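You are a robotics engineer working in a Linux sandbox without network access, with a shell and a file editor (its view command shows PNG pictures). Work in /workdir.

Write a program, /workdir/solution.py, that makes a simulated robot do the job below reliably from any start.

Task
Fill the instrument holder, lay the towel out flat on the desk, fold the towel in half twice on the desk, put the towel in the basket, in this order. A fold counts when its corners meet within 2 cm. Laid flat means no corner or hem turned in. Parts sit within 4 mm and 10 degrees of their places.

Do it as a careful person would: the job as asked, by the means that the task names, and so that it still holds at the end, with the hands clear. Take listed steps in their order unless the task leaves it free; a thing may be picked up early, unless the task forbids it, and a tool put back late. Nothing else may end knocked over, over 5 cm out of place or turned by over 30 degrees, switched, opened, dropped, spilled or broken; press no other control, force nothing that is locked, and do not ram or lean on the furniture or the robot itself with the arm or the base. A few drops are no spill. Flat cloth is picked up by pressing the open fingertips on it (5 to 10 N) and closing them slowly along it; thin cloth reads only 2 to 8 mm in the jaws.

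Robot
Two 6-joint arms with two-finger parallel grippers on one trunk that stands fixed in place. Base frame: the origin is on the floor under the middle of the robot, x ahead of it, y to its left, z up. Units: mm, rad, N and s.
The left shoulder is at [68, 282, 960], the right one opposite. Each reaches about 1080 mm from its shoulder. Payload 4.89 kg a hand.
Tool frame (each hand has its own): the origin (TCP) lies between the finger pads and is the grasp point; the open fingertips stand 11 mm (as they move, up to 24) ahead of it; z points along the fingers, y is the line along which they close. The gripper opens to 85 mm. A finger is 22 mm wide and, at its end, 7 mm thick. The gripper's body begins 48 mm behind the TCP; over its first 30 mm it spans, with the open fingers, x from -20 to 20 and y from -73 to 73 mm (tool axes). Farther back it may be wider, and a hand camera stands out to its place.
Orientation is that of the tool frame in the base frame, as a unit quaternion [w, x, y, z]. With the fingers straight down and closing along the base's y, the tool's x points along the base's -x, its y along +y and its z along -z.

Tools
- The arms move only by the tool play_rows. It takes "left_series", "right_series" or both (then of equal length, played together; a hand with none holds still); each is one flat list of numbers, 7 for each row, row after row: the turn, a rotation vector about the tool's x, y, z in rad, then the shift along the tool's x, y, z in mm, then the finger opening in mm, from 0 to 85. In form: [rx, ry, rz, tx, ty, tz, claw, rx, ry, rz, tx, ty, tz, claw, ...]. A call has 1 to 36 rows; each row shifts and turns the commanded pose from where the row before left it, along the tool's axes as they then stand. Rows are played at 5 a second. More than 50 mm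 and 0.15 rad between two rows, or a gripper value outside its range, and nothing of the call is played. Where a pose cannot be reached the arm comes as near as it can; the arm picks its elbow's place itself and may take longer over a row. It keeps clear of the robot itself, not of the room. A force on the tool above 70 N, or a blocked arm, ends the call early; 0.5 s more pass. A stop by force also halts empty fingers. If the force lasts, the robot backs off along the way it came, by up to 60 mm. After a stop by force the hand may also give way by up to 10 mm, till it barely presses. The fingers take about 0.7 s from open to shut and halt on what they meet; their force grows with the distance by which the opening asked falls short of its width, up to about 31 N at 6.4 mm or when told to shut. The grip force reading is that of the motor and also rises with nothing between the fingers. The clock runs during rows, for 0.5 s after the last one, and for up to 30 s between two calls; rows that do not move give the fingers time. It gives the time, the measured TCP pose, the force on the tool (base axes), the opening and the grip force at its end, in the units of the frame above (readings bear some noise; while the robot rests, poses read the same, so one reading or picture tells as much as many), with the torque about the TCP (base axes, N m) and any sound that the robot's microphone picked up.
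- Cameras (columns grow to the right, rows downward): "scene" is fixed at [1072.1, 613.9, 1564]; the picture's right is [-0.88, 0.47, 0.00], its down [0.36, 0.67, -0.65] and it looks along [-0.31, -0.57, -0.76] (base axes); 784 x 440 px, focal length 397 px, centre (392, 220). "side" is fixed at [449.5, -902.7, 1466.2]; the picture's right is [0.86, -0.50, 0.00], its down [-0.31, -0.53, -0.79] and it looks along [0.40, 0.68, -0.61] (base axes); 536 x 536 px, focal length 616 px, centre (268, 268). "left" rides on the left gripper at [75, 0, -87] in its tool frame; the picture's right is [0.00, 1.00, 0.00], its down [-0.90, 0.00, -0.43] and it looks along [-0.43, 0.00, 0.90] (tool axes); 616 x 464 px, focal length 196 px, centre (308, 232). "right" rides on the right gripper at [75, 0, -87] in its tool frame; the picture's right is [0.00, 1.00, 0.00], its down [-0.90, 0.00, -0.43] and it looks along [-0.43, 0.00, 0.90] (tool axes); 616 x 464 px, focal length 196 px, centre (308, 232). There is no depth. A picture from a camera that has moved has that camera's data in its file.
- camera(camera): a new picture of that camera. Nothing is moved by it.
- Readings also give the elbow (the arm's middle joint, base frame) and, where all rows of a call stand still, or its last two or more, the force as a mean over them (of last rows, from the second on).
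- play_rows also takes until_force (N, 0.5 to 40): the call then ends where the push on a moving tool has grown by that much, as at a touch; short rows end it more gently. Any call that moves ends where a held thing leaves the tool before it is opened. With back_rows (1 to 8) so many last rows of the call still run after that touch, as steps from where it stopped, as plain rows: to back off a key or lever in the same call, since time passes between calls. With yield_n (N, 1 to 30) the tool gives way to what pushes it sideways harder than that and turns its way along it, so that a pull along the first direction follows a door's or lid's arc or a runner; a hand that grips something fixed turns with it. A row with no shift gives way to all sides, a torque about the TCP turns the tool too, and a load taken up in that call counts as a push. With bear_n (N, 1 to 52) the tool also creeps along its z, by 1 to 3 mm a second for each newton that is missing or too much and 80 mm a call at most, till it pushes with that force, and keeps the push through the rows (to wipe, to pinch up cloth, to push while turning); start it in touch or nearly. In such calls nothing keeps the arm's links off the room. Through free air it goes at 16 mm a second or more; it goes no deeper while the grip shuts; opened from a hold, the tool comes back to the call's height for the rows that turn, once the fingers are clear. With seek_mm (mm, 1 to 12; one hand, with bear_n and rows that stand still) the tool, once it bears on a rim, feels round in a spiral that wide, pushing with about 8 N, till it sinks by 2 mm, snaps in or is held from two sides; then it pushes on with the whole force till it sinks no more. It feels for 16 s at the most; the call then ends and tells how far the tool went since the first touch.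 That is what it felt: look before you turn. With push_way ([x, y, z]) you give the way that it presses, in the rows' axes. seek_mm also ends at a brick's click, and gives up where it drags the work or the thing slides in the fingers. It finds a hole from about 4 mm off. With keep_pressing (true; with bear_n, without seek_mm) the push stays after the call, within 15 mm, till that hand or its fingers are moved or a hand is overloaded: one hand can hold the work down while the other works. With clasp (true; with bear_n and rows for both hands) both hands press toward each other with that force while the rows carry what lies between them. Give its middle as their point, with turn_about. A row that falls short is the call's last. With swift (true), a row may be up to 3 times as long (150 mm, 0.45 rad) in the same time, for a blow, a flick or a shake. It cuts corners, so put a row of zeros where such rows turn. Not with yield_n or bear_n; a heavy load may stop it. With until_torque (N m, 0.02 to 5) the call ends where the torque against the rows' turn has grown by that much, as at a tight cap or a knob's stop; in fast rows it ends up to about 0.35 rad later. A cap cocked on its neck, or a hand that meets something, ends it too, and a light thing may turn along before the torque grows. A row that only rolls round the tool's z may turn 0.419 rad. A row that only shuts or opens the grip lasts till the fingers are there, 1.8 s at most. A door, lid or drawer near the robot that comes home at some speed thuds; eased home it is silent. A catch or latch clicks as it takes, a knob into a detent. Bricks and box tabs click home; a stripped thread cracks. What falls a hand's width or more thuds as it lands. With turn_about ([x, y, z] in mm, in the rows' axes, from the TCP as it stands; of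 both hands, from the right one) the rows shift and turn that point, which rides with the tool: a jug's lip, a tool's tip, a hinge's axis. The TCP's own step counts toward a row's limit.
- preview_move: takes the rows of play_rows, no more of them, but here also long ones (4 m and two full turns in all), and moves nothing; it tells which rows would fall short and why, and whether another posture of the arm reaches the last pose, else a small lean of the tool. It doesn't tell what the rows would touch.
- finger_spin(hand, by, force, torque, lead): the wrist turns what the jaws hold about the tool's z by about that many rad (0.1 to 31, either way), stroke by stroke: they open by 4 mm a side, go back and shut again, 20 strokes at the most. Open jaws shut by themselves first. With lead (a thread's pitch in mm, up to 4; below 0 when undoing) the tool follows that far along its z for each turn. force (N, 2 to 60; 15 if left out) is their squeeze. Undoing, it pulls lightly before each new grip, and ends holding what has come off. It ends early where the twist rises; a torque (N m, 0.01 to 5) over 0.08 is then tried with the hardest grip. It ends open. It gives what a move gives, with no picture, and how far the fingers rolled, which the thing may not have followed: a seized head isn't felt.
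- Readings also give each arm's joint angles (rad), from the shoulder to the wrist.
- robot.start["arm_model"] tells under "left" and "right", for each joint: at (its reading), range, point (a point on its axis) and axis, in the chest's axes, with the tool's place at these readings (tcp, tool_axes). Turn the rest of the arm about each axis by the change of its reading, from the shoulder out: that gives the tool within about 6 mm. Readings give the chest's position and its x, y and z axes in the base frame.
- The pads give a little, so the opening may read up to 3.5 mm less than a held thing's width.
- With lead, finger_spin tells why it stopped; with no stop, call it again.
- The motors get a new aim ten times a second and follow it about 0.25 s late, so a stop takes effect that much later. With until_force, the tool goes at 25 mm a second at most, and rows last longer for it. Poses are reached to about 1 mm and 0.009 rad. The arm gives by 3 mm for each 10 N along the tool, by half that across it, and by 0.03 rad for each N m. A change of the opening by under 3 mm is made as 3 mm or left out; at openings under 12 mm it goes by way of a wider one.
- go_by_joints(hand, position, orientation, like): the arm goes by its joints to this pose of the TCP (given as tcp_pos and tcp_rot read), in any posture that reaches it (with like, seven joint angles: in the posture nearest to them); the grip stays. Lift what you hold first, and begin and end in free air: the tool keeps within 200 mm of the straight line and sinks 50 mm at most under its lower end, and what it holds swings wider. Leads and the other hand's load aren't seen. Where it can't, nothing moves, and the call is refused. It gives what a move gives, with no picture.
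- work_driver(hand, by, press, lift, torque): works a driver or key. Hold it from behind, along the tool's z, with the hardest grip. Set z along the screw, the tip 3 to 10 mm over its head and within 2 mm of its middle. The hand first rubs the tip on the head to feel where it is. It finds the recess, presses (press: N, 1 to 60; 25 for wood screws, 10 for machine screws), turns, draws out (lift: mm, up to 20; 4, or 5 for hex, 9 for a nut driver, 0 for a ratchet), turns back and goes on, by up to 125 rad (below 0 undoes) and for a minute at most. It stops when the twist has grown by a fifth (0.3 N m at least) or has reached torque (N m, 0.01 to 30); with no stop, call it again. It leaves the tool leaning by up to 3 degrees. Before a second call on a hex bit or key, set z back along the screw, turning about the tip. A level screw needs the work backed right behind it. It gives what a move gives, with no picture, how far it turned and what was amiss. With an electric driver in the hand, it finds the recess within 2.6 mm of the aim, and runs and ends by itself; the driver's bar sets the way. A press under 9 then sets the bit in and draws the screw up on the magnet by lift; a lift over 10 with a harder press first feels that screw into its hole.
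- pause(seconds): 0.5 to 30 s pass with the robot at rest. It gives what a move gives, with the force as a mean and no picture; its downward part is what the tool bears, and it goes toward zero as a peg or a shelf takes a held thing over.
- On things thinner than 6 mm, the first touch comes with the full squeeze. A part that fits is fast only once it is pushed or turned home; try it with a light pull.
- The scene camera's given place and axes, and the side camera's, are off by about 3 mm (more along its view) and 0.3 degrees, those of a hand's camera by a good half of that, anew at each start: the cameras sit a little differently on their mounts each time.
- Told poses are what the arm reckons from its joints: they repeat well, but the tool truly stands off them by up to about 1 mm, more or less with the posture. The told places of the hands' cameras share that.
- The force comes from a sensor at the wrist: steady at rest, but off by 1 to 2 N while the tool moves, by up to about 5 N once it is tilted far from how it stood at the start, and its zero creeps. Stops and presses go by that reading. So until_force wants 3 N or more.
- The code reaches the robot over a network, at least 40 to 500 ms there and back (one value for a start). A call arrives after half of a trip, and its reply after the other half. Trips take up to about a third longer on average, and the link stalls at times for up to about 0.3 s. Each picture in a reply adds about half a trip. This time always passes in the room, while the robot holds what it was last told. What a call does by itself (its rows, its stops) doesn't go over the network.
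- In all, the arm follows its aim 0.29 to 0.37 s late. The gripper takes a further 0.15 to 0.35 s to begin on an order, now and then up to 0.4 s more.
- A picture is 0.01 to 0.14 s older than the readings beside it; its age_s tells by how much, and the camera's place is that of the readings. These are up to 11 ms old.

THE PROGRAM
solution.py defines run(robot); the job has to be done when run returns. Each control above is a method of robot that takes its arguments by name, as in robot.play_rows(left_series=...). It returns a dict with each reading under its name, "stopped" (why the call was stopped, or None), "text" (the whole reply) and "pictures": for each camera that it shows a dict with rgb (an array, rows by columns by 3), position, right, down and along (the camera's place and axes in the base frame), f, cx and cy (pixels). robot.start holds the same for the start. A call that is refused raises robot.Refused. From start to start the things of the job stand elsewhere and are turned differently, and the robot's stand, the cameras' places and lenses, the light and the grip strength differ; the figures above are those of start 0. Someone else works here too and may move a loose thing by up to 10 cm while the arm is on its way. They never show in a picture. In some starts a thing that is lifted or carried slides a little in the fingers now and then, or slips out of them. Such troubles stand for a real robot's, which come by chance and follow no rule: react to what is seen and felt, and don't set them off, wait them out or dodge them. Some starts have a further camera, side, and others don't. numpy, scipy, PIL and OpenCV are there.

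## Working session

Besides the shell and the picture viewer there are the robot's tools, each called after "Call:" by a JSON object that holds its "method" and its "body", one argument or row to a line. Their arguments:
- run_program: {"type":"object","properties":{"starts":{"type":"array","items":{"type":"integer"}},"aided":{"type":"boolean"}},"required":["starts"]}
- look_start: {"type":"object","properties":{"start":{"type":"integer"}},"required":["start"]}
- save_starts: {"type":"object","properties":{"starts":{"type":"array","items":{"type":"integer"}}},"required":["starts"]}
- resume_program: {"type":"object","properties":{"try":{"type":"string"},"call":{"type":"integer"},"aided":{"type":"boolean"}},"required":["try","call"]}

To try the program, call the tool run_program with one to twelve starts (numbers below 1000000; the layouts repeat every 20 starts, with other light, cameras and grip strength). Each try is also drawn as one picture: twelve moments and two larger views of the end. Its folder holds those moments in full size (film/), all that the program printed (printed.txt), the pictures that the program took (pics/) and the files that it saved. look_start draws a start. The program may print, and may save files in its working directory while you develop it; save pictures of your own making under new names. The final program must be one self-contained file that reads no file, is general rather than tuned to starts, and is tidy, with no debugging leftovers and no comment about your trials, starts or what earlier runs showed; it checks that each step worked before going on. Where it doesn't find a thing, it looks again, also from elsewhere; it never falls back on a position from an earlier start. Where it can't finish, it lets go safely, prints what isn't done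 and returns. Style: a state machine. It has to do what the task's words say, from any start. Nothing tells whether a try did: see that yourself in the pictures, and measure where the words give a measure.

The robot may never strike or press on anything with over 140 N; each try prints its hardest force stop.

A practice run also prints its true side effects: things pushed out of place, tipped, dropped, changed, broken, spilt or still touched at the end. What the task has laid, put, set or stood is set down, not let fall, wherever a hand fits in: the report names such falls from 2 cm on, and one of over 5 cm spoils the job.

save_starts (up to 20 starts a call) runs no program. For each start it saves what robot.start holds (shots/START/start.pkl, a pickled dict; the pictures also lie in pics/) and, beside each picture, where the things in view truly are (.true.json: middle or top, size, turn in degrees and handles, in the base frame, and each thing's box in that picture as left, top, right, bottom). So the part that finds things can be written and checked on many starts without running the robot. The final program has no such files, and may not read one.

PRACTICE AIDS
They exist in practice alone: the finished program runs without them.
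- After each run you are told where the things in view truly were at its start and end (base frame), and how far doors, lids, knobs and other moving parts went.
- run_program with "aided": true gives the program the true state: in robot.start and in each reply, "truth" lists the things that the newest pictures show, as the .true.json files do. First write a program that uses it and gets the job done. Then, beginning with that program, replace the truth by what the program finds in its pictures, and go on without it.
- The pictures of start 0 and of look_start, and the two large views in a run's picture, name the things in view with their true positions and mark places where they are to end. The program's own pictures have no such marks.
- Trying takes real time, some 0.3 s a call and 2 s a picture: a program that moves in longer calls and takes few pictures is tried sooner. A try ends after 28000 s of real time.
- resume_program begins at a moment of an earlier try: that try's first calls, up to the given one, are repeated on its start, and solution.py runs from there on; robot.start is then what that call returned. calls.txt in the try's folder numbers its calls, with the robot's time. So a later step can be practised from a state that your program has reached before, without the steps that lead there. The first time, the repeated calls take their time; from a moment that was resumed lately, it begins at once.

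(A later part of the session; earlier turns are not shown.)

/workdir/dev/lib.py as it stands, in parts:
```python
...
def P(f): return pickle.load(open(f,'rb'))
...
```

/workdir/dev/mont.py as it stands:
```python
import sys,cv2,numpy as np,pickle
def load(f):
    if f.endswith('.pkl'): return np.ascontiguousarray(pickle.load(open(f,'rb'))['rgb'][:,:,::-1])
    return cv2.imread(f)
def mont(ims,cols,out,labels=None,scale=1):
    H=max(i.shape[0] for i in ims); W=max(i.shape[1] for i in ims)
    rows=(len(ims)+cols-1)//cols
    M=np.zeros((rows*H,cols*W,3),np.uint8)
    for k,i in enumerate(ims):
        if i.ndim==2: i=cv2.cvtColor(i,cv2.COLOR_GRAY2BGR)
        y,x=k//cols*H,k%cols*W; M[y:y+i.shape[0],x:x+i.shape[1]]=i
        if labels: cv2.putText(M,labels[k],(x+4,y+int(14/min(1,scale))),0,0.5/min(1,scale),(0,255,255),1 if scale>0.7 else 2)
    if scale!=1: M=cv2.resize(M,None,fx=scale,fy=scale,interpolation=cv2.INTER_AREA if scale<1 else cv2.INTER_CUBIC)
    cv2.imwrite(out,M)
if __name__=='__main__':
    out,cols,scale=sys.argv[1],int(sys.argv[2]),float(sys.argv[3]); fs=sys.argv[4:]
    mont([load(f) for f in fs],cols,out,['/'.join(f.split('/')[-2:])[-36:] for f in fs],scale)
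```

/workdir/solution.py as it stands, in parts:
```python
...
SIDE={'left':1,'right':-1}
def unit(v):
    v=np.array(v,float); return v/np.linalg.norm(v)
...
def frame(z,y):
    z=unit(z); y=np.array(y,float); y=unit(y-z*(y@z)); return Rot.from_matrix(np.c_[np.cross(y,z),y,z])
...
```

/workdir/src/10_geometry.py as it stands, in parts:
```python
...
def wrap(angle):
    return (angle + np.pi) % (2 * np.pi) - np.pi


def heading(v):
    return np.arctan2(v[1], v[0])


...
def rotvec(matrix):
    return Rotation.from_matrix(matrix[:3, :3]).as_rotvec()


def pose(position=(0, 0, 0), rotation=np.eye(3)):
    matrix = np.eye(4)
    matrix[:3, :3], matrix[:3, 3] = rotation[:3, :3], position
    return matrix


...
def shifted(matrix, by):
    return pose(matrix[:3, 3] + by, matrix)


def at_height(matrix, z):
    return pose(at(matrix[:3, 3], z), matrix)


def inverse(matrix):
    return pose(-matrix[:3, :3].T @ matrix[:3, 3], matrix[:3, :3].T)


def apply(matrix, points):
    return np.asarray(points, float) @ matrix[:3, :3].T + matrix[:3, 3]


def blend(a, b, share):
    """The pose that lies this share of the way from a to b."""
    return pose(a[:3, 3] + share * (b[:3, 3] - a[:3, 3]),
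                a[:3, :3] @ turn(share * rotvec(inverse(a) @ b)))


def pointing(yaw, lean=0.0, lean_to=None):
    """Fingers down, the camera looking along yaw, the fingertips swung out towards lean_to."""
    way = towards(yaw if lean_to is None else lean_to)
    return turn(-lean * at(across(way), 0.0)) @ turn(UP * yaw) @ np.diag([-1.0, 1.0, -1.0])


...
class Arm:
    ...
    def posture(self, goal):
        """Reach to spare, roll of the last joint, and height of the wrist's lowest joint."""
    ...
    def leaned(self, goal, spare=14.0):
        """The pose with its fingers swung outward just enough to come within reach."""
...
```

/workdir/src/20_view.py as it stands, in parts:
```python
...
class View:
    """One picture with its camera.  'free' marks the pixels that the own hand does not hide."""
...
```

View /workdir/v/a.png

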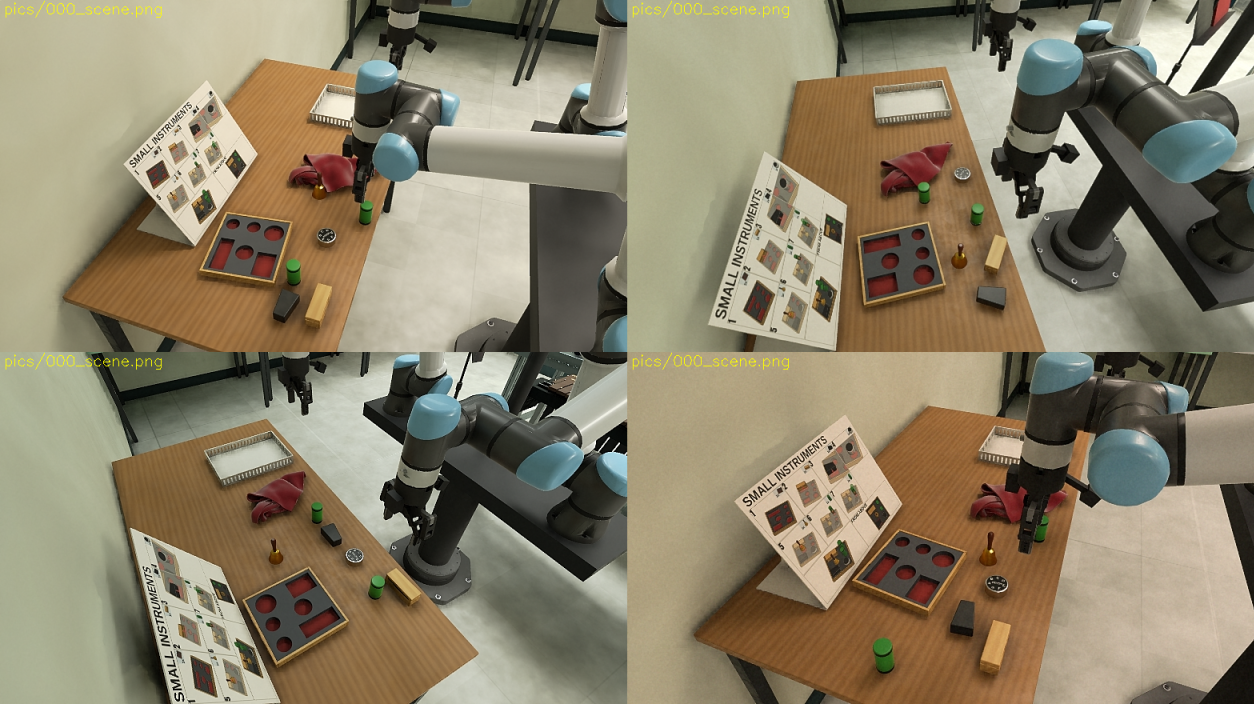

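```bash
cd /workdir && cat > src/40_robot.py <<'E'
# ------------------------------------------------------------------------- the controls

class Rig:
    """The robot's controls, in terms of poses in the base frame."""

    def __init__(self, robot):
        self.robot, self.reading = robot, robot.start
        self.arms = {hand: Arm(robot.start, hand) for hand in SIDE}
        self.claw = {hand: OPEN for hand in SIDE}        # the opening that the next rows ask for
        self.mount = {hand: np.eye(4) for hand in SIDE}  # how each camera sits off its told pose
        self.eye = {}

    def tool(self, hand):
        w, x, y, z = self.reading[hand + "_tcp_rot"]
        return pose(self.reading[hand + "_tcp_pos"], Rotation.from_quat([x, y, z, w]).as_matrix())

    def where(self, hand):
        return self.tool(hand)[:3, 3]

    def width(self, hand):
        return self.reading[hand + "_grip_width"]

    def force(self, hand):
        return np.array(self.reading.get(hand + "_mean force", self.reading[hand + "_force"]))

    def play(self, paths, **options):
        """Play equally long lists of (pose, opening); returns why they stopped early, if they did."""
        for first in range(0, len(next(iter(paths.values()))), 36):
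            series = {}
            for hand, path in paths.items():
                last, rows = self.tool(hand), []
                for goal, opening in path[first:first + 36]:
                    step = inverse(last) @ goal
                    rows += [*rotvec(step), *step[:3, 3], opening]
                    last, self.claw[hand] = goal, opening
                series[hand + "_series"] = [float(value) for value in rows]
            self.reading = self.robot.play_rows(**series, **options)
            if self.reading["stopped"]:
                return self.reading["stopped"]
        return None

    def move(self, *stations, step=45.0, swing=0.14, still=0, **options):
        """Go in straight lines through stations, each of which gives a pose for one or both hands."""
        last = {hand: self.tool(hand) for station in stations for hand in station}
        paths = {hand: [] for hand in last}
        for station in stations:
            goal = {**last, **station}
            legs = [inverse(last[hand]) @ goal[hand] for hand in last]
            rows = 1 + int(max(max(np.linalg.norm(leg[:3, 3]) / step, np.linalg.norm(rotvec(leg)) / swing)
                               for leg in legs))
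            for hand, path in paths.items():
                path += [(blend(last[hand], goal[hand], (row + 1) / rows), self.claw[hand])
                         for row in range(rows)]
            last = goal
        return self.play({hand: path + path[-1:] * still for hand, path in paths.items()}, **options)

    def go(self, hand, *poses, **options):
        return self.move(*({hand: goal} for goal in poses), **options)

    def jaws(self, hands, opening, rows=1, still=0, **options):
        """Work the fingers of these hands, over so many rows, while the arms stand."""
        paths = {}
        for hand in hands:
            openings = np.linspace(self.width(hand), opening, rows + 1)[1:].clip(0, OPEN)
            paths[hand] = [(self.tool(hand), value) for value in [*openings] + [opening] * still]
        return self.play(paths, **options)

    def rest(self, seconds=0.5):
        self.reading = self.robot.pause(seconds=seconds)

    def look(self, hand):
        """A picture from this hand's camera, placed by the tool's told pose."""
        picture, tool = dict(self.robot.camera(camera=hand)["pictures"][hand]), self.tool(hand)
        eye = self.eye.setdefault(hand, apply(inverse(tool), picture["position"]))
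        picture["position"] = apply(tool, eye)
        return View(picture, self.mount[hand], tool, self.width(hand))
E
cat > dev/hook.py <<'E'

# ======================= dev hook (not in the final file)
import os, pickle, builtins, time, traceback
np.set_printoptions(precision=1, suppress=True, linewidth=200)
START = int(os.getcwd().split("start")[-1].split("_")[0].split("/")[0]) if "start" in os.getcwd() else -1
def LOG(*a):
    with open("log.txt", "a") as f: builtins.print(*[round(float(x), 2) if isinstance(x, (float, np.floating)) else x for x in a], file=f)
_print = builtins.print
def print(*a):
    LOG("PRINT", *a); _print(*a)
class Spy:
    def __init__(s, robot):
        s.r, s.Refused, s.n, s.calls, s.truth = robot, robot.Refused, 0, 0, {}
        s.start = dict(robot.start)
        if "arm_model" not in s.start: s.start["arm_model"] = ARM_MODEL
        s.last = s.start; s.note(s.start); s.rig = None; s.t0 = time.time()
    def note(s, r):
        names = {}
        for t in r.get("truth") or []: names.setdefault(t["name"], []).append(t)
        s.truth.update(names)
    def __getattr__(s, name):
        def call(**kw):
            r = getattr(s.r, name)(**kw); s.calls += 1
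            if "left_tcp_pos" in r: s.last = r
            hands = [h for h in SIDE if h + "_series" in kw] or list(SIDE)
            opts = {k: v for k, v in kw.items() if "series" not in k}
            LOG("  #%d %s t=%.1f rt=%d" % (s.calls, name[:5], r.get("clock", -1), time.time() - s.t0), len(kw.get(hands[0] + "_series", [])) // 7, opts or "",
                *["%s %s F%s w%s" % (h[0].upper(), r[h + "_tcp_pos"], r.get(h + "_mean force", r[h + "_force"]), r[h + "_grip_width"]) for h in hands if h + "_tcp_pos" in r], r["stopped"] or "")
            with open("texts.txt", "a") as f: f.write("#%d %s\n" % (s.calls, r["text"]))
            return r
        return call
    def camera(s, camera):
        r = s.r.camera(camera=camera); s.n += 1; s.calls += 1; s.note(r)
        p = dict(r["pictures"][camera]); p["truth"] = r.get("truth"); p["cam"] = camera
        p["state"] = {k: v for k, v in s.last.items() if k not in ("pictures", "text", "truth", "arm_model")}
        if s.rig and camera in SIDE:
            tool = s.rig.tool(camera)
            p["position"] = apply(tool, s.rig.eye.setdefault(camera, apply(inverse(tool), p["position"]))); p["mount"] = s.rig.mount[camera]
        pickle.dump(p, open("s%03d_%s.pkl" % (s.n, camera), "wb"))
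        LOG("  #%d snap s%03d_%s" % (s.calls, s.n, camera), *[(t["own_corners"], t["lies_open"], t["top_z"]) for t in r.get("truth") or [] if t["name"] == "towel" and SHOW_TOWEL])
        return r
SHOW_TOWEL = True
E
cat > dev/build.py <<'E'
import sys,glob,pickle,re
"""build.py final | build.py tail.py"""
src='\n\n'.join(open(f).read() for f in sorted(glob.glob('/workdir/src/*.py')))
if sys.argv[1]=='final':
    src=''.join(l for l in src.splitlines(True) if '#DBG' not in l)
else:
    am=pickle.load(open('/workdir/shots/0/start.pkl','rb'))['arm_model']
    src+=open('/workdir/dev/hook.py').read()+'ARM_MODEL = %r\n'%(am,)
    for f in sys.argv[1:]: src+=open(f).read() if f.endswith('.py') else f+'\n'
compile(src,'s','exec'); open('/workdir/solution.py','w').write(src); print(len(src.splitlines()),'lines')
E
cat > dev/e1.py <<'E'
def corners(spy): return np.array(spy.truth["towel"][0]["own_corners"])
def tpinch(rig, h, c, inward, yaw, depth=18, w=56):
    g = rig.arms[h].leaned(pose(at(c[:2] + depth * unit(inward[:2]), 757), pointing(yaw)))
    rig.claw[h] = w
    rig.go(h, rig.arms[h].leaned(at_height(g, 860)), at_height(g, 780))
    rig.go(h, at_height(g, 745), step=10, until_force=4)
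    rig.jaws([h], 0, rows=5, still=2, bear_n=6)
def run(robot):
    spy = Spy(robot); rig = spy.rig = Rig(spy)
    k = (START // 20) % 6 + (6 if START % 20 == 10 else 0)
    A = rig.arms["right"]; L = rig.arms["left"]
    C = corners(spy); t = spy.truth["towel"][0]
    inward = np.array(t["centre"]) - C[3]
    LOG("variant", k, "inward", np.degrees(heading(inward)))
    tpinch(rig, "right", C[3], inward, heading(inward))
    here = rig.tool("right")
    top = lambda x, z, yaw: A.leaned(pose((x, -130, z), pointing(yaw)))
    rig.go("right", shifted(here, at(0.3 * inward, 150)), top(760, 1100, heading(inward)), top(700, 1290, 0), step=35, still=3)
    spy.camera("scene")
    rig.go("left", pose((520, 200, 1080), pointing(-0.9, 1.3)))
    rig.look("left")
    yaw = [0, 1.57, -2.8, -1.57, 0.8, -0.8][k % 6]
    if k < 6:
        rig.go("right", top(900, 1290, 0), still=4)
        rig.go("right", *[top(900 - 270 * s, 1290 - 500 * s, yaw * min(1, 2 * s)) for s in np.linspace(0, 1, 9)[1:]], step=30)
    else:
        rig.go("right", top(500, 1290, 0), top(500, 1000, yaw / 2), top(500, 820, yaw), still=3)
        rig.go("right", *[top(x, 800, yaw) for x in (600, 700, 800, 900, 950, 1000, 1050)], step=25)
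    spy.camera("scene")
    rig.go("left", pose((760, 150, 1000), pointing(0)))
    rig.look("left")
E
python3 dev/build.py dev/e1.py
```

```text
743 lines
```

Call:
{"method": "run_program", "body": {
  "starts": [6,26,46,66,10,30,50,70],
  "aided": true
}}

```text
start 6: the program ran to its end; ended at 34 s after 12 calls; force stops 0; side effects: trap towel is still touched; picture: runs/007_start6/film.png
truly, at the start (base frame, mm): instrument holder middle [908.0, 352.0, 751.0], turned 17.0 degrees; tone block middle [703.0, 457.0, 758.0], turned -16.0 degrees; cowbell middle [732.0, 333.0, 755.0], turned -97.0 degrees; pitch pipe middle [852.0, 105.0, 752.0], turned 155.0 degrees; hand bell middle [734.0, 156.0, 786.0], turned 105.0 degrees; tube shaker middle [647.0, 198.0, 775.0], turned 69.0 degrees; tube shaker middle [664.0, 104.0, 775.0], turned 94.0 degrees; towel middle [769.0, -125.0, 764.0], its own corners [[826.0, -143.0, 743.0], [880.0, -45.0, 749.0], [773.0, -32.0, 746.0], [612.0, -228.0, 757.0]], 24% lying open; desk top [940.0, -50.0, 740.0], turned -90.0 degrees; basket top [790.0, -420.0, 744.0], turned -90.0 degrees; basket middle [790.0, -420.0, 760.0], turned -90.0 degrees
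truly, at the end (base frame, mm): instrument holder middle [908.0, 352.0, 751.0], turned 17.0 degrees; tone block middle [703.0, 457.0, 758.0], turned -16.0 degrees; cowbell middle [732.0, 333.0, 755.0], turned -97.0 degrees; pitch pipe middle [852.0, 105.0, 752.0], turned 155.0 degrees; hand bell middle [734.0, 156.0, 786.0], turned 105.0 degrees; tube shaker middle [647.0, 198.0, 775.0], turned 69.0 degrees; tube shaker middle [664.0, 104.0, 775.0], turned 94.0 degrees; towel middle [791.0, -134.0, 763.0], its own corners [[849.0, -71.0, 745.0], [922.0, -194.0, 746.0], [710.0, -103.0, 742.0], [613.0, -127.0, 785.0]], 26% lying open; desk top [940.0, -50.0, 740.0], turned -90.0 degrees; basket top [790.0, -420.0, 744.0], turned -90.0 degrees; basket middle [790.0, -420.0, 760.0], turned -90.0 degrees; leaflet middle [1164.0, 251.0, 873.0], turned -93.0 degrees

start 26: the program ran to its end; ended at 34 s after 12 calls; force stops 0; side effects: trap towel is still touched; picture: runs/007_start26/film.png
truly, at the start (base frame, mm): instrument holder middle [908.0, 353.0, 751.0], turned 17.0 degrees; tone block middle [703.0, 458.0, 758.0], turned -16.0 degrees; cowbell middle [732.0, 333.0, 755.0], turned -97.0 degrees; pitch pipe middle [852.0, 105.0, 752.0], turned 155.0 degrees; hand bell middle [734.0, 156.0, 786.0], turned 105.0 degrees; tube shaker middle [647.0, 198.0, 775.0], turned 69.0 degrees; tube shaker middle [664.0, 104.0, 775.0], turned 94.0 degrees; towel middle [769.0, -125.0, 764.0], its own corners [[826.0, -143.0, 743.0], [880.0, -45.0, 749.0], [773.0, -32.0, 746.0], [612.0, -227.0, 757.0]], 24% lying open; desk top [940.0, -50.0, 740.0], turned -90.0 degrees; basket top [790.0, -420.0, 744.0], turned -90.0 degrees; basket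 middle [790.0, -420.0, 760.0], turned -90.0 degrees
truly, at the end (base frame, mm): instrument holder middle [908.0, 353.0, 751.0], turned 17.0 degrees; tone block middle [703.0, 458.0, 758.0], turned -16.0 degrees; cowbell middle [732.0, 333.0, 755.0], turned -97.0 degrees; pitch pipe middle [852.0, 105.0, 752.0], turned 155.0 degrees; hand bell middle [734.0, 156.0, 786.0], turned 105.0 degrees; tube shaker middle [647.0, 198.0, 775.0], turned 69.0 degrees; tube shaker middle [664.0, 104.0, 775.0], turned 94.0 degrees; towel middle [771.0, -102.0, 758.0], its own corners [[811.0, -80.0, 743.0], [924.0, -178.0, 743.0], [697.0, -127.0, 743.0], [630.0, -149.0, 779.0]], 30% lying open; desk top [940.0, -50.0, 740.0], turned -90.0 degrees; basket top [790.0, -420.0, 744.0], turned -90.0 degrees; basket middle [790.0, -420.0, 760.0], turned -90.0 degrees; leaflet middle [1164.0, 252.0, 873.0], turned -93.0 degrees

start 46: the program ran to its end; ended at 33 s after 12 calls; force stops 0; side effects: trap towel is still touched; picture: runs/007_start46/film.png
truly, at the start (base frame, mm): instrument holder middle [908.0, 352.0, 751.0], turned 17.0 degrees; tone block middle [703.0, 457.0, 758.0], turned -16.0 degrees; cowbell middle [732.0, 333.0, 755.0], turned -97.0 degrees; pitch pipe middle [852.0, 105.0, 752.0], turned 155.0 degrees; hand bell middle [734.0, 156.0, 786.0], turned 105.0 degrees; tube shaker middle [647.0, 198.0, 775.0], turned 69.0 degrees; tube shaker middle [664.0, 104.0, 775.0], turned 94.0 degrees; towel middle [769.0, -125.0, 764.0], its own corners [[826.0, -143.0, 743.0], [880.0, -45.0, 749.0], [773.0, -32.0, 746.0], [612.0, -228.0, 757.0]], 24% lying open; desk top [940.0, -50.0, 740.0], turned -90.0 degrees; basket top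 [790.0, -420.0, 744.0], turned -90.0 degrees; basket middle [790.0, -420.0, 760.0], turned -90.0 degrees
truly, at the end (base frame, mm): instrument holder middle [908.0, 352.0, 751.0], turned 17.0 degrees; tone block middle [703.0, 457.0, 758.0], turned -16.0 degrees; cowbell middle [732.0, 333.0, 755.0], turned -97.0 degrees; pitch pipe middle [852.0, 105.0, 752.0], turned 155.0 degrees; hand bell middle [734.0, 156.0, 786.0], turned 105.0 degrees; tube shaker middle [647.0, 198.0, 775.0], turned 69.0 degrees; tube shaker middle [664.0, 104.0, 775.0], turned 94.0 degrees; towel middle [775.0, -154.0, 757.0], its own corners [[809.0, -116.0, 743.0], [935.0, -209.0, 747.0], [752.0, -51.0, 744.0], [648.0, -122.0, 780.0]], 31% lying open; desk top [940.0, -50.0, 740.0], turned -90.0 degrees; basket top [790.0, -420.0, 744.0], turned -90.0 degrees; basket middle [790.0, -420.0, 760.0], turned -90.0 degrees; leaflet middle [1164.0, 251.0, 873.0], turned -93.0 degrees

start 66: the program ran to its end; ended at 34 s after 12 calls; force stops 0; side effects: trap towel is still touched; picture: runs/007_start66/film.png
truly, at the start (base frame, mm): instrument holder middle [908.0, 352.0, 751.0], turned 17.0 degrees; tone block middle [703.0, 457.0, 758.0], turned -16.0 degrees; cowbell middle [732.0, 333.0, 755.0], turned -97.0 degrees; pitch pipe middle [852.0, 105.0, 752.0], turned 155.0 degrees; hand bell middle [734.0, 156.0, 786.0], turned 105.0 degrees; tube shaker middle [647.0, 198.0, 775.0], turned 69.0 degrees; tube shaker middle [664.0, 104.0, 775.0], turned 94.0 degrees; towel middle [769.0, -125.0, 764.0], its own corners [[826.0, -143.0, 743.0], [880.0, -45.0, 749.0], [773.0, -32.0, 746.0], [612.0, -228.0, 757.0]], 24% lying open; desk top [940.0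, -50.0, 740.0], turned -90.0 degrees; basket top [790.0, -420.0, 744.0], turned -90.0 degrees; basket middle [790.0, -420.0, 760.0], turned -90.0 degrees
truly, at the end (base frame, mm): instrument holder middle [908.0, 352.0, 751.0], turned 17.0 degrees; tone block middle [703.0, 457.0, 758.0], turned -16.0 degrees; cowbell middle [732.0, 333.0, 755.0], turned -97.0 degrees; pitch pipe middle [852.0, 105.0, 752.0], turned 155.0 degrees; hand bell middle [734.0, 156.0, 786.0], turned 105.0 degrees; tube shaker middle [647.0, 198.0, 775.0], turned 69.0 degrees; tube shaker middle [664.0, 104.0, 775.0], turned 94.0 degrees; towel middle [766.0, -167.0, 758.0], its own corners [[864.0, -88.0, 745.0], [894.0, -202.0, 747.0], [776.0, -56.0, 743.0], [631.0, -114.0, 783.0]], 29% lying open; desk top [940.0, -50.0, 740.0], turned -90.0 degrees; basket middle [790.0, -420.0, 760.0], turned -90.0 degrees; leaflet middle [1164.0, 251.0, 873.0], turned -93.0 degrees

start 10: the program ran to its end; ended at 36 s after 12 calls; force stops 0; side effects: trap towel is still touched; picture: runs/007_start10/film.png
truly, at the start (base frame, mm): instrument holder middle [919.0, 296.0, 751.0], turned 0.0 degrees; tone block middle [654.0, 326.0, 758.0], turned -88.0 degrees; cowbell middle [746.0, 462.0, 755.0], turned -171.0 degrees; pitch pipe middle [747.0, 148.0, 752.0], turned -108.0 degrees; hand bell middle [874.0, 78.0, 786.0], turned 58.0 degrees; tube shaker middle [671.0, 184.0, 775.0], turned 18.0 degrees; tube shaker middle [644.0, 83.0, 775.0], turned -31.0 degrees; towel middle [855.0, -108.0, 764.0], its own corners [[917.0, -99.0, 743.0], [919.0, 10.0, 746.0], [822.0, -23.0, 745.0], [752.0, -265.0, 747.0]], 24% lying open; desk top [940.0, -50.0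, 740.0], turned -90.0 degrees; basket top [790.0, -420.0, 744.0], turned -90.0 degrees; basket middle [790.0, -420.0, 760.0], turned -90.0 degrees
truly, at the end (base frame, mm): instrument holder middle [919.0, 296.0, 751.0], turned 0.0 degrees; tone block middle [654.0, 326.0, 758.0], turned -88.0 degrees; cowbell middle [746.0, 462.0, 755.0], turned -171.0 degrees; pitch pipe middle [747.0, 148.0, 752.0], turned -108.0 degrees; hand bell middle [874.0, 78.0, 786.0], turned 58.0 degrees; tube shaker middle [671.0, 184.0, 775.0], turned 18.0 degrees; tube shaker middle [644.0, 83.0, 775.0], turned -31.0 degrees; towel middle [897.0, -112.0, 751.0], its own corners [[745.0, -2.0, 743.0], [655.0, -226.0, 749.0], [912.0, -7.0, 750.0], [1041.0, -126.0, 782.0]], 48% lying open; basket top [790.0, -420.0, 744.0], turned -90.0 degrees; leaflet middle [1160.0, 192.0, 873.0], turned -89.0 degrees; basket middle [790.0, -420.0, 760.0], turned -90.0 degrees

start 30: the program ran to its end; ended at 32 s after 12 calls; force stops 0; side effects: trap towel is still touched; picture: runs/007_start30/film.png
truly, at the start (base frame, mm): instrument holder middle [919.0, 296.0, 751.0], turned 0.0 degrees; tone block middle [654.0, 326.0, 758.0], turned -88.0 degrees; cowbell middle [746.0, 462.0, 755.0], turned -171.0 degrees; pitch pipe middle [747.0, 148.0, 752.0], turned -108.0 degrees; hand bell middle [874.0, 78.0, 786.0], turned 58.0 degrees; tube shaker middle [671.0, 184.0, 775.0], turned 18.0 degrees; tube shaker middle [644.0, 83.0, 775.0], turned -31.0 degrees; towel middle [855.0, -108.0, 764.0], its own corners [[917.0, -99.0, 743.0], [919.0, 10.0, 746.0], [822.0, -23.0, 745.0], [752.0, -265.0, 747.0]], 24% lying open; desk top [940.0, -50.0, 740.0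], turned -90.0 degrees; basket top [790.0, -420.0, 744.0], turned -90.0 degrees; basket middle [790.0, -420.0, 760.0], turned -90.0 degrees
truly, at the end (base frame, mm): instrument holder middle [919.0, 296.0, 751.0], turned 0.0 degrees; tone block middle [654.0, 326.0, 758.0], turned -88.0 degrees; cowbell middle [746.0, 462.0, 755.0], turned -171.0 degrees; pitch pipe middle [747.0, 148.0, 752.0], turned -108.0 degrees; hand bell middle [874.0, 78.0, 786.0], turned 58.0 degrees; tube shaker middle [671.0, 184.0, 775.0], turned 18.0 degrees; tube shaker middle [644.0, 83.0, 775.0], turned -31.0 degrees; towel middle [836.0, -102.0, 754.0], its own corners [[678.0, -88.0, 743.0], [594.0, -4.0, 764.0], [839.0, -78.0, 743.0], [1057.0, -144.0, 789.0]], 39% lying open; desk top [940.0, -50.0, 740.0], turned -90.0 degrees; basket top [790.0, -420.0, 744.0], turned -90.0 degrees; leaflet middle [1160.0, 192.0, 873.0], turned -89.0 degrees; basket middle [790.0, -420.0, 760.0], turned -90.0 degrees

start 50: the program ran to its end; ended at 33 s after 12 calls; force stops 0; side effects: trap towel is still touched; picture: runs/007_start50/film.png
truly, at the start (base frame, mm): instrument holder middle [919.0, 296.0, 751.0], turned 0.0 degrees; tone block middle [654.0, 326.0, 758.0], turned -88.0 degrees; cowbell middle [746.0, 462.0, 755.0], turned -171.0 degrees; pitch pipe middle [747.0, 148.0, 752.0], turned -108.0 degrees; hand bell middle [874.0, 78.0, 786.0], turned 58.0 degrees; tube shaker middle [671.0, 184.0, 775.0], turned 18.0 degrees; tube shaker middle [644.0, 83.0, 775.0], turned -31.0 degrees; towel middle [855.0, -108.0, 764.0], its own corners [[917.0, -99.0, 743.0], [919.0, 10.0, 746.0], [822.0, -23.0, 745.0], [752.0, -265.0, 747.0]],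 24% lying open; desk top [940.0, -50.0, 740.0], turned -90.0 degrees; basket top [790.0, -420.0, 744.0], turned -90.0 degrees; basket middle [790.0, -420.0, 760.0], turned -90.0 degrees
truly, at the end (base frame, mm): instrument holder middle [919.0, 296.0, 751.0], turned 0.0 degrees; tone block middle [654.0, 326.0, 758.0], turned -88.0 degrees; cowbell middle [746.0, 462.0, 755.0], turned -171.0 degrees; pitch pipe middle [747.0, 148.0, 752.0], turned -108.0 degrees; hand bell middle [874.0, 78.0, 786.0], turned 58.0 degrees; tube shaker middle [671.0, 184.0, 775.0], turned 18.0 degrees; tube shaker middle [644.0, 83.0, 775.0], turned -31.0 degrees; towel middle [814.0, -114.0, 747.0], its own corners [[692.0, 45.0, 743.0], [567.0, -220.0, 734.0], [853.0, 32.0, 743.0], [1079.0, -120.0, 800.0]], 61% lying open; desk top [940.0, -50.0, 740.0], turned -90.0 degrees; basket top [790.0, -420.0, 744.0], turned -90.0 degrees; leaflet middle [1160.0, 192.0, 873.0], turned -89.0 degrees; basket middle [790.0, -420.0, 760.0], turned -90.0 degrees

start 70: the program ran to its end; ended at 33 s after 12 calls; force stops 0; side effects: trap towel is still touched; picture: runs/007_start70/film.png
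truly, at the start (base frame, mm): instrument holder middle [919.0, 296.0, 751.0], turned 0.0 degrees; tone block middle [654.0, 326.0, 758.0], turned -88.0 degrees; cowbell middle [746.0, 462.0, 755.0], turned -171.0 degrees; pitch pipe middle [747.0, 148.0, 752.0], turned -108.0 degrees; hand bell middle [874.0, 78.0, 786.0], turned 58.0 degrees; tube shaker middle [671.0, 184.0, 775.0], turned 18.0 degrees; tube shaker middle [644.0, 83.0, 775.0], turned -31.0 degrees; towel middle [855.0, -108.0, 764.0], its own corners [[917.0, -99.0, 743.0], [919.0, 10.0, 746.0], [822.0, -23.0, 745.0], [752.0, -265.0, 747.0]], 24% lying open; desk top [940.0, -50.0, 740.0], turned -90.0 degrees; basket top [790.0, -420.0, 744.0], turned -90.0 degrees
truly, at the end (base frame, mm): instrument holder middle [919.0, 296.0, 751.0], turned 0.0 degrees; tone block middle [654.0, 326.0, 758.0], turned -88.0 degrees; cowbell middle [746.0, 462.0, 755.0], turned -171.0 degrees; pitch pipe middle [747.0, 148.0, 752.0], turned -108.0 degrees; hand bell middle [874.0, 78.0, 786.0], turned 58.0 degrees; tube shaker middle [671.0, 184.0, 775.0], turned 18.0 degrees; tube shaker middle [644.0, 83.0, 775.0], turned -31.0 degrees; towel middle [814.0, -130.0, 747.0], its own corners [[710.0, 3.0, 743.0], [579.0, -258.0, 733.0], [849.0, 51.0, 743.0], [1054.0, -107.0, 792.0]], 61% lying open; desk top [940.0, -50.0, 740.0], turned -90.0 degrees; basket top [790.0, -420.0, 744.0], turned -90.0 degrees; leaflet middle [1160.0, 192.0, 873.0], turned -89.0 degrees; basket middle [790.0, -420.0, 760.0], turned -90.0 degrees
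```

```bash
cd /workdir; python3 dev/mont.py v/a.png 4 0.65 runs/007_start{6,26,46,66,10,30,50,70}/s004_left.pkl; python3 dev/mont.py v/b.png 4 0.55 runs/007_start{6,26,10,30}/s002_left.pkl; cat runs/007_start50/log.txt | cut -c1-200
```

```text
variant 8 inward 56.73
  #1 play_ t=2.8 rt=2 10  R [761.9, -249.6, 780.7] F[0.4, 0.0, 0.2] w56.4 
  #2 play_ t=4.7 rt=6 4 {'until_force': 4} R [762.0, -249.9, 762.6] F[0.1, 0.4, 2.8] w56.4 stopped in row 4 (right hand): the force on the tool changed by as much as was asked; the commanded pose now 
  #3 play_ t=8.1 rt=15 7 {'bear_n': 6} R [761.4, -249.6, 767.0] F[-0.75, 1.61, 6.84] w6.7 
  #4 play_ t=13.3 rt=37 22  R [701.0, -130.1, 1287.3] F[-0.48, 0.29, -0.62] w5.3 
  #5 snap s001_scene ([[695.0, -87.0, 873.0], [775.0, -189.0, 797.0], [643.0, -114.0, 1067.0], [686.0, -131.0, 1266.0]], 0.12, 1279.0)
  #6 play_ t=17.0 rt=51 12  L [519.9, 199.8, 1080.6] F[0.0, 0.7, -1.0] w85.2 
  #7 snap s002_left ([[704.0, -77.0, 873.0], [756.0, -190.0, 796.0], [649.0, -116.0, 1065.0], [686.0, -132.0, 1266.0]], 0.12, 1279.0)
  #8 play_ t=23.5 rt=80 29  R [503.3, -130.9, 825.3] F[0.5, 0.3, -0.4] w2.9 
  #9 play_ t=29.1 rt=107 24  R [1050.0, -130.3, 799.7] F[-1.0, 1.1, 1.1] w2.9 
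  #10 snap s003_scene ([[692.0, 45.0, 743.0], [567.0, -220.0, 734.0], [853.0, 32.0, 743.0], [1079.0, -120.0, 800.0]], 0.61, 800.0)
  #11 play_ t=32.7 rt=123 12  L [759.9, 149.2, 999.3] F[-0.8, 0.4, 0.4] w85.2 
  #12 snap s004_left ([[692.0, 45.0, 743.0], [567.0, -220.0, 734.0], [853.0, 32.0, 743.0], [1079.0, -120.0, 800.0]], 0.61, 800.0)
```

View /workdir/v/a.png

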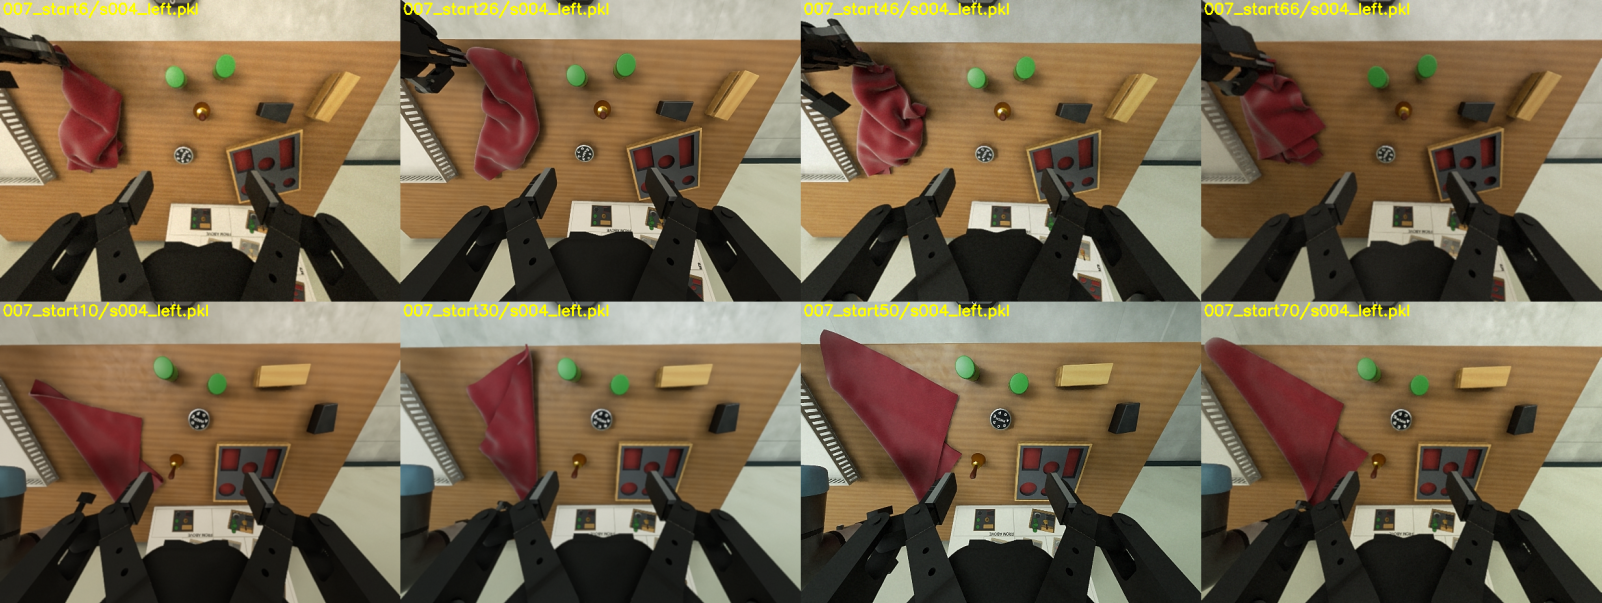

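View /workdir/v/b.png

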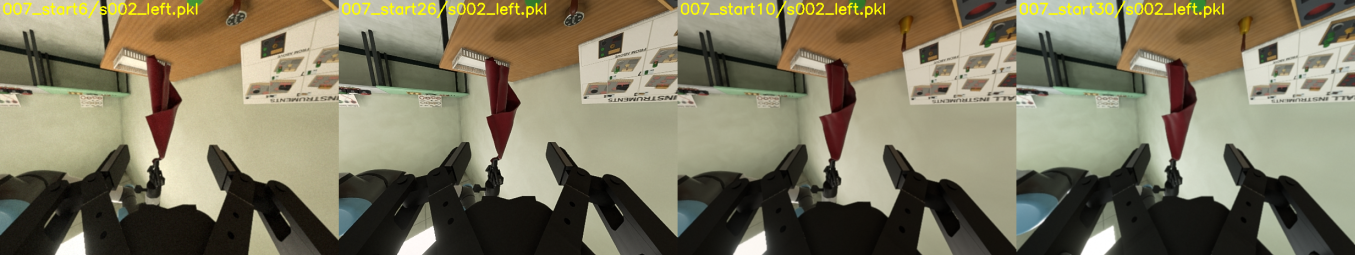

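```bash
cd /workdir && cat > dev/common.py <<'E'
def corners(spy): return np.array(spy.truth["towel"][0]["own_corners"])
def tpinch(rig, h, c, inward, yaw, depth=18, w=56):
    g = rig.arms[h].leaned(pose(at(c[:2] + depth * unit(inward[:2]), 757), pointing(yaw)))
    rig.claw[h] = w
    rig.go(h, rig.arms[h].leaned(at_height(g, 880)), at_height(g, 780))
    rig.go(h, at_height(g, 745), step=10, until_force=4)
    rig.jaws([h], 0, rows=5, still=2, bear_n=6)
def tipat(rig, h, p, yaw):
    g = pose(p, pointing(yaw))
    for _ in range(3):
        R = rig.arms[h].leaned(pose(np.array(p) - 20 * g[:3, 2], pointing(yaw)))
        g = pose(np.array(p) - 20 * R[:3, 2], R)
    return g
def flatten(spy, rig, dyaw, turn2, Y=-140, gap=262):
    C = corners(spy); t = spy.truth["towel"][0]
    inward = np.array(t["centre"]) - C[3]
    tpinch(rig, "right", C[3], inward, heading(inward))
    here = rig.tool("right")
    R = lambda x, y, z, yaw: tipat(rig, "right", (x, y, z), yaw)
    L = lambda x, y, z, yaw: tipat(rig, "left", (x, y, z), yaw)
    y1 = Y - 30
    rig.go("right", shifted(here, at(0.3 * inward, 150)), R(760, y1, 1080, heading(inward)), R(700, y1, 1270, 0), R(500, y1, 1270, dyaw / 3), R(500, y1, 1000, dyaw * .7), R(500, y1, 800, dyaw), still=3)
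    rig.go("right", *[R(x, y1, 780, dyaw) for x in (600, 700, 800, 900, 980)], step=25)
    rig.go("left", pose((700, 50, 1000), pointing(-0.8)))
    rig.look("left")
    C = corners(spy)
    inward = unit(unit((C[3] - C[2])[:2]) + unit((C[1] - C[2])[:2]))
    yl = wrap(heading(inward) + turn2)
    LOG("second inward", np.degrees(heading(inward)))
    tpinch(rig, "left", C[2], inward, yl)
    rig.look("left")
    lf, rf = -2.36 + turn2, 2.36
    p = rig.where("left")
    rig.move({"left": L(p[0], p[1], 900, yl), "right": R(920, y1, 900, dyaw)},
             {"left": L(660, Y + 90, 1150, (yl + lf) / 2), "right": R(780, Y - 90, 1150, dyaw)},
             {"left": L(520, Y + 120, 1200, lf), "right": R(520, Y - 120, 1200, dyaw)})
    if dyaw < 0: rf = -2.85
    rig.move({"left": L(500, Y + gap / 2, 810, lf), "right": R(500, Y - gap / 2, 810, rf)}, still=3)
    spy.camera("scene")
    rig.move(*[{"left": L(x, Y + gap / 2, z, lf), "right": R(x, Y - gap / 2, z, rf)} for x, z in ((600, 790), (700, 790), (800, 790), (850, 790), (900, 785), (950, 775), (1000, 765), (1020, 758), (1040, 750))], step=25, still=2)
    rig.look("left"); rig.look("right")
    rig.jaws(SIDE, 35, rows=2, still=2)
    rig.move({h: shifted(rig.tool(h), (-10, 0, 50)) for h in SIDE}, {"left": L(780, Y + 200, 1000, -1.57), "right": R(780, Y - 200, 1000, np.sign(rf) * 1.57)})
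    rig.jaws(SIDE, 85)
    rig.look("left")
E
cat > dev/e2.py <<'E'
def run(robot):
    spy = Spy(robot); rig = spy.rig = Rig(spy)
    dyaw, turn2 = {6: (-2.8, 0), 26: (2.8, 0), 46: (-2.2, 1.57), 10: (-2.8, 0), 30: (2.8, 0), 50: (-2.8, 1.57)}[START]
    flatten(spy, rig, dyaw, turn2)
E
python3 dev/build.py dev/common.py dev/e2.py; cat > dev/t_reach.py <<'E'
exec(open('/workdir/dev/lib.py').read())
st=P('/workdir/shots/0/start.pkl')
for h,ys in (('left',(-60,0,60,120)),('right',(-330,-200))):
    A=Arm(st,h)
    for y in ys:
        print(h,y,[(x,round(float(np.arccos(-g[2,2])),2),round(A.posture(g)[0]),round(A.posture(g)[2])) for x in (900,950,1000,1025,1050,1075) for g in [A.leaned(pose((x,y,760),pointing(0)))]])
E
python3 dev/t_reach.py
```

```text
761 lines
left -60 [(900, 0.25, 16, 970), (950, 0.47, 15, 930), (1000, 0.92, 15, 826), (1025, 1.0, -7, 807), (1050, 1.0, -29, 807), (1075, 1.0, -51, 807)]
left 0 [(900, 0.13, 17, 988), (950, 0.33, 15, 958), (1000, 0.6, 15, 904), (1025, 0.85, 15, 845), (1050, 1.0, -4, 807), (1075, 1.0, -27, 807)]
left 60 [(900, 0.02, 18, 999), (950, 0.23, 18, 974), (1000, 0.45, 16, 935), (1025, 0.6, 15, 904), (1050, 0.87, 15, 839), (1075, 1.0, -6, 807)]
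left 120 [(900, 0.0, 34, 1002), (950, 0.13, 17, 988), (1000, 0.35, 17, 953), (1025, 0.47, 16, 930), (1050, 0.65, 16, 893), (1075, 1.0, 13, 807)]
right -330 [(900, 0.0, 82, 1002), (950, 0.0, 31, 1002), (1000, 0.15, 17, 985), (1025, 0.25, 14, 970), (1050, 0.37, 15, 949), (1075, 0.53, 15, 920)]
right -200 [(900, 0.0, 58, 1002), (950, 0.02, 15, 999), (1000, 0.25, 18, 970), (1025, 0.35, 14, 953), (1050, 0.5, 16, 925), (1075, 0.67, 15, 887)]
```

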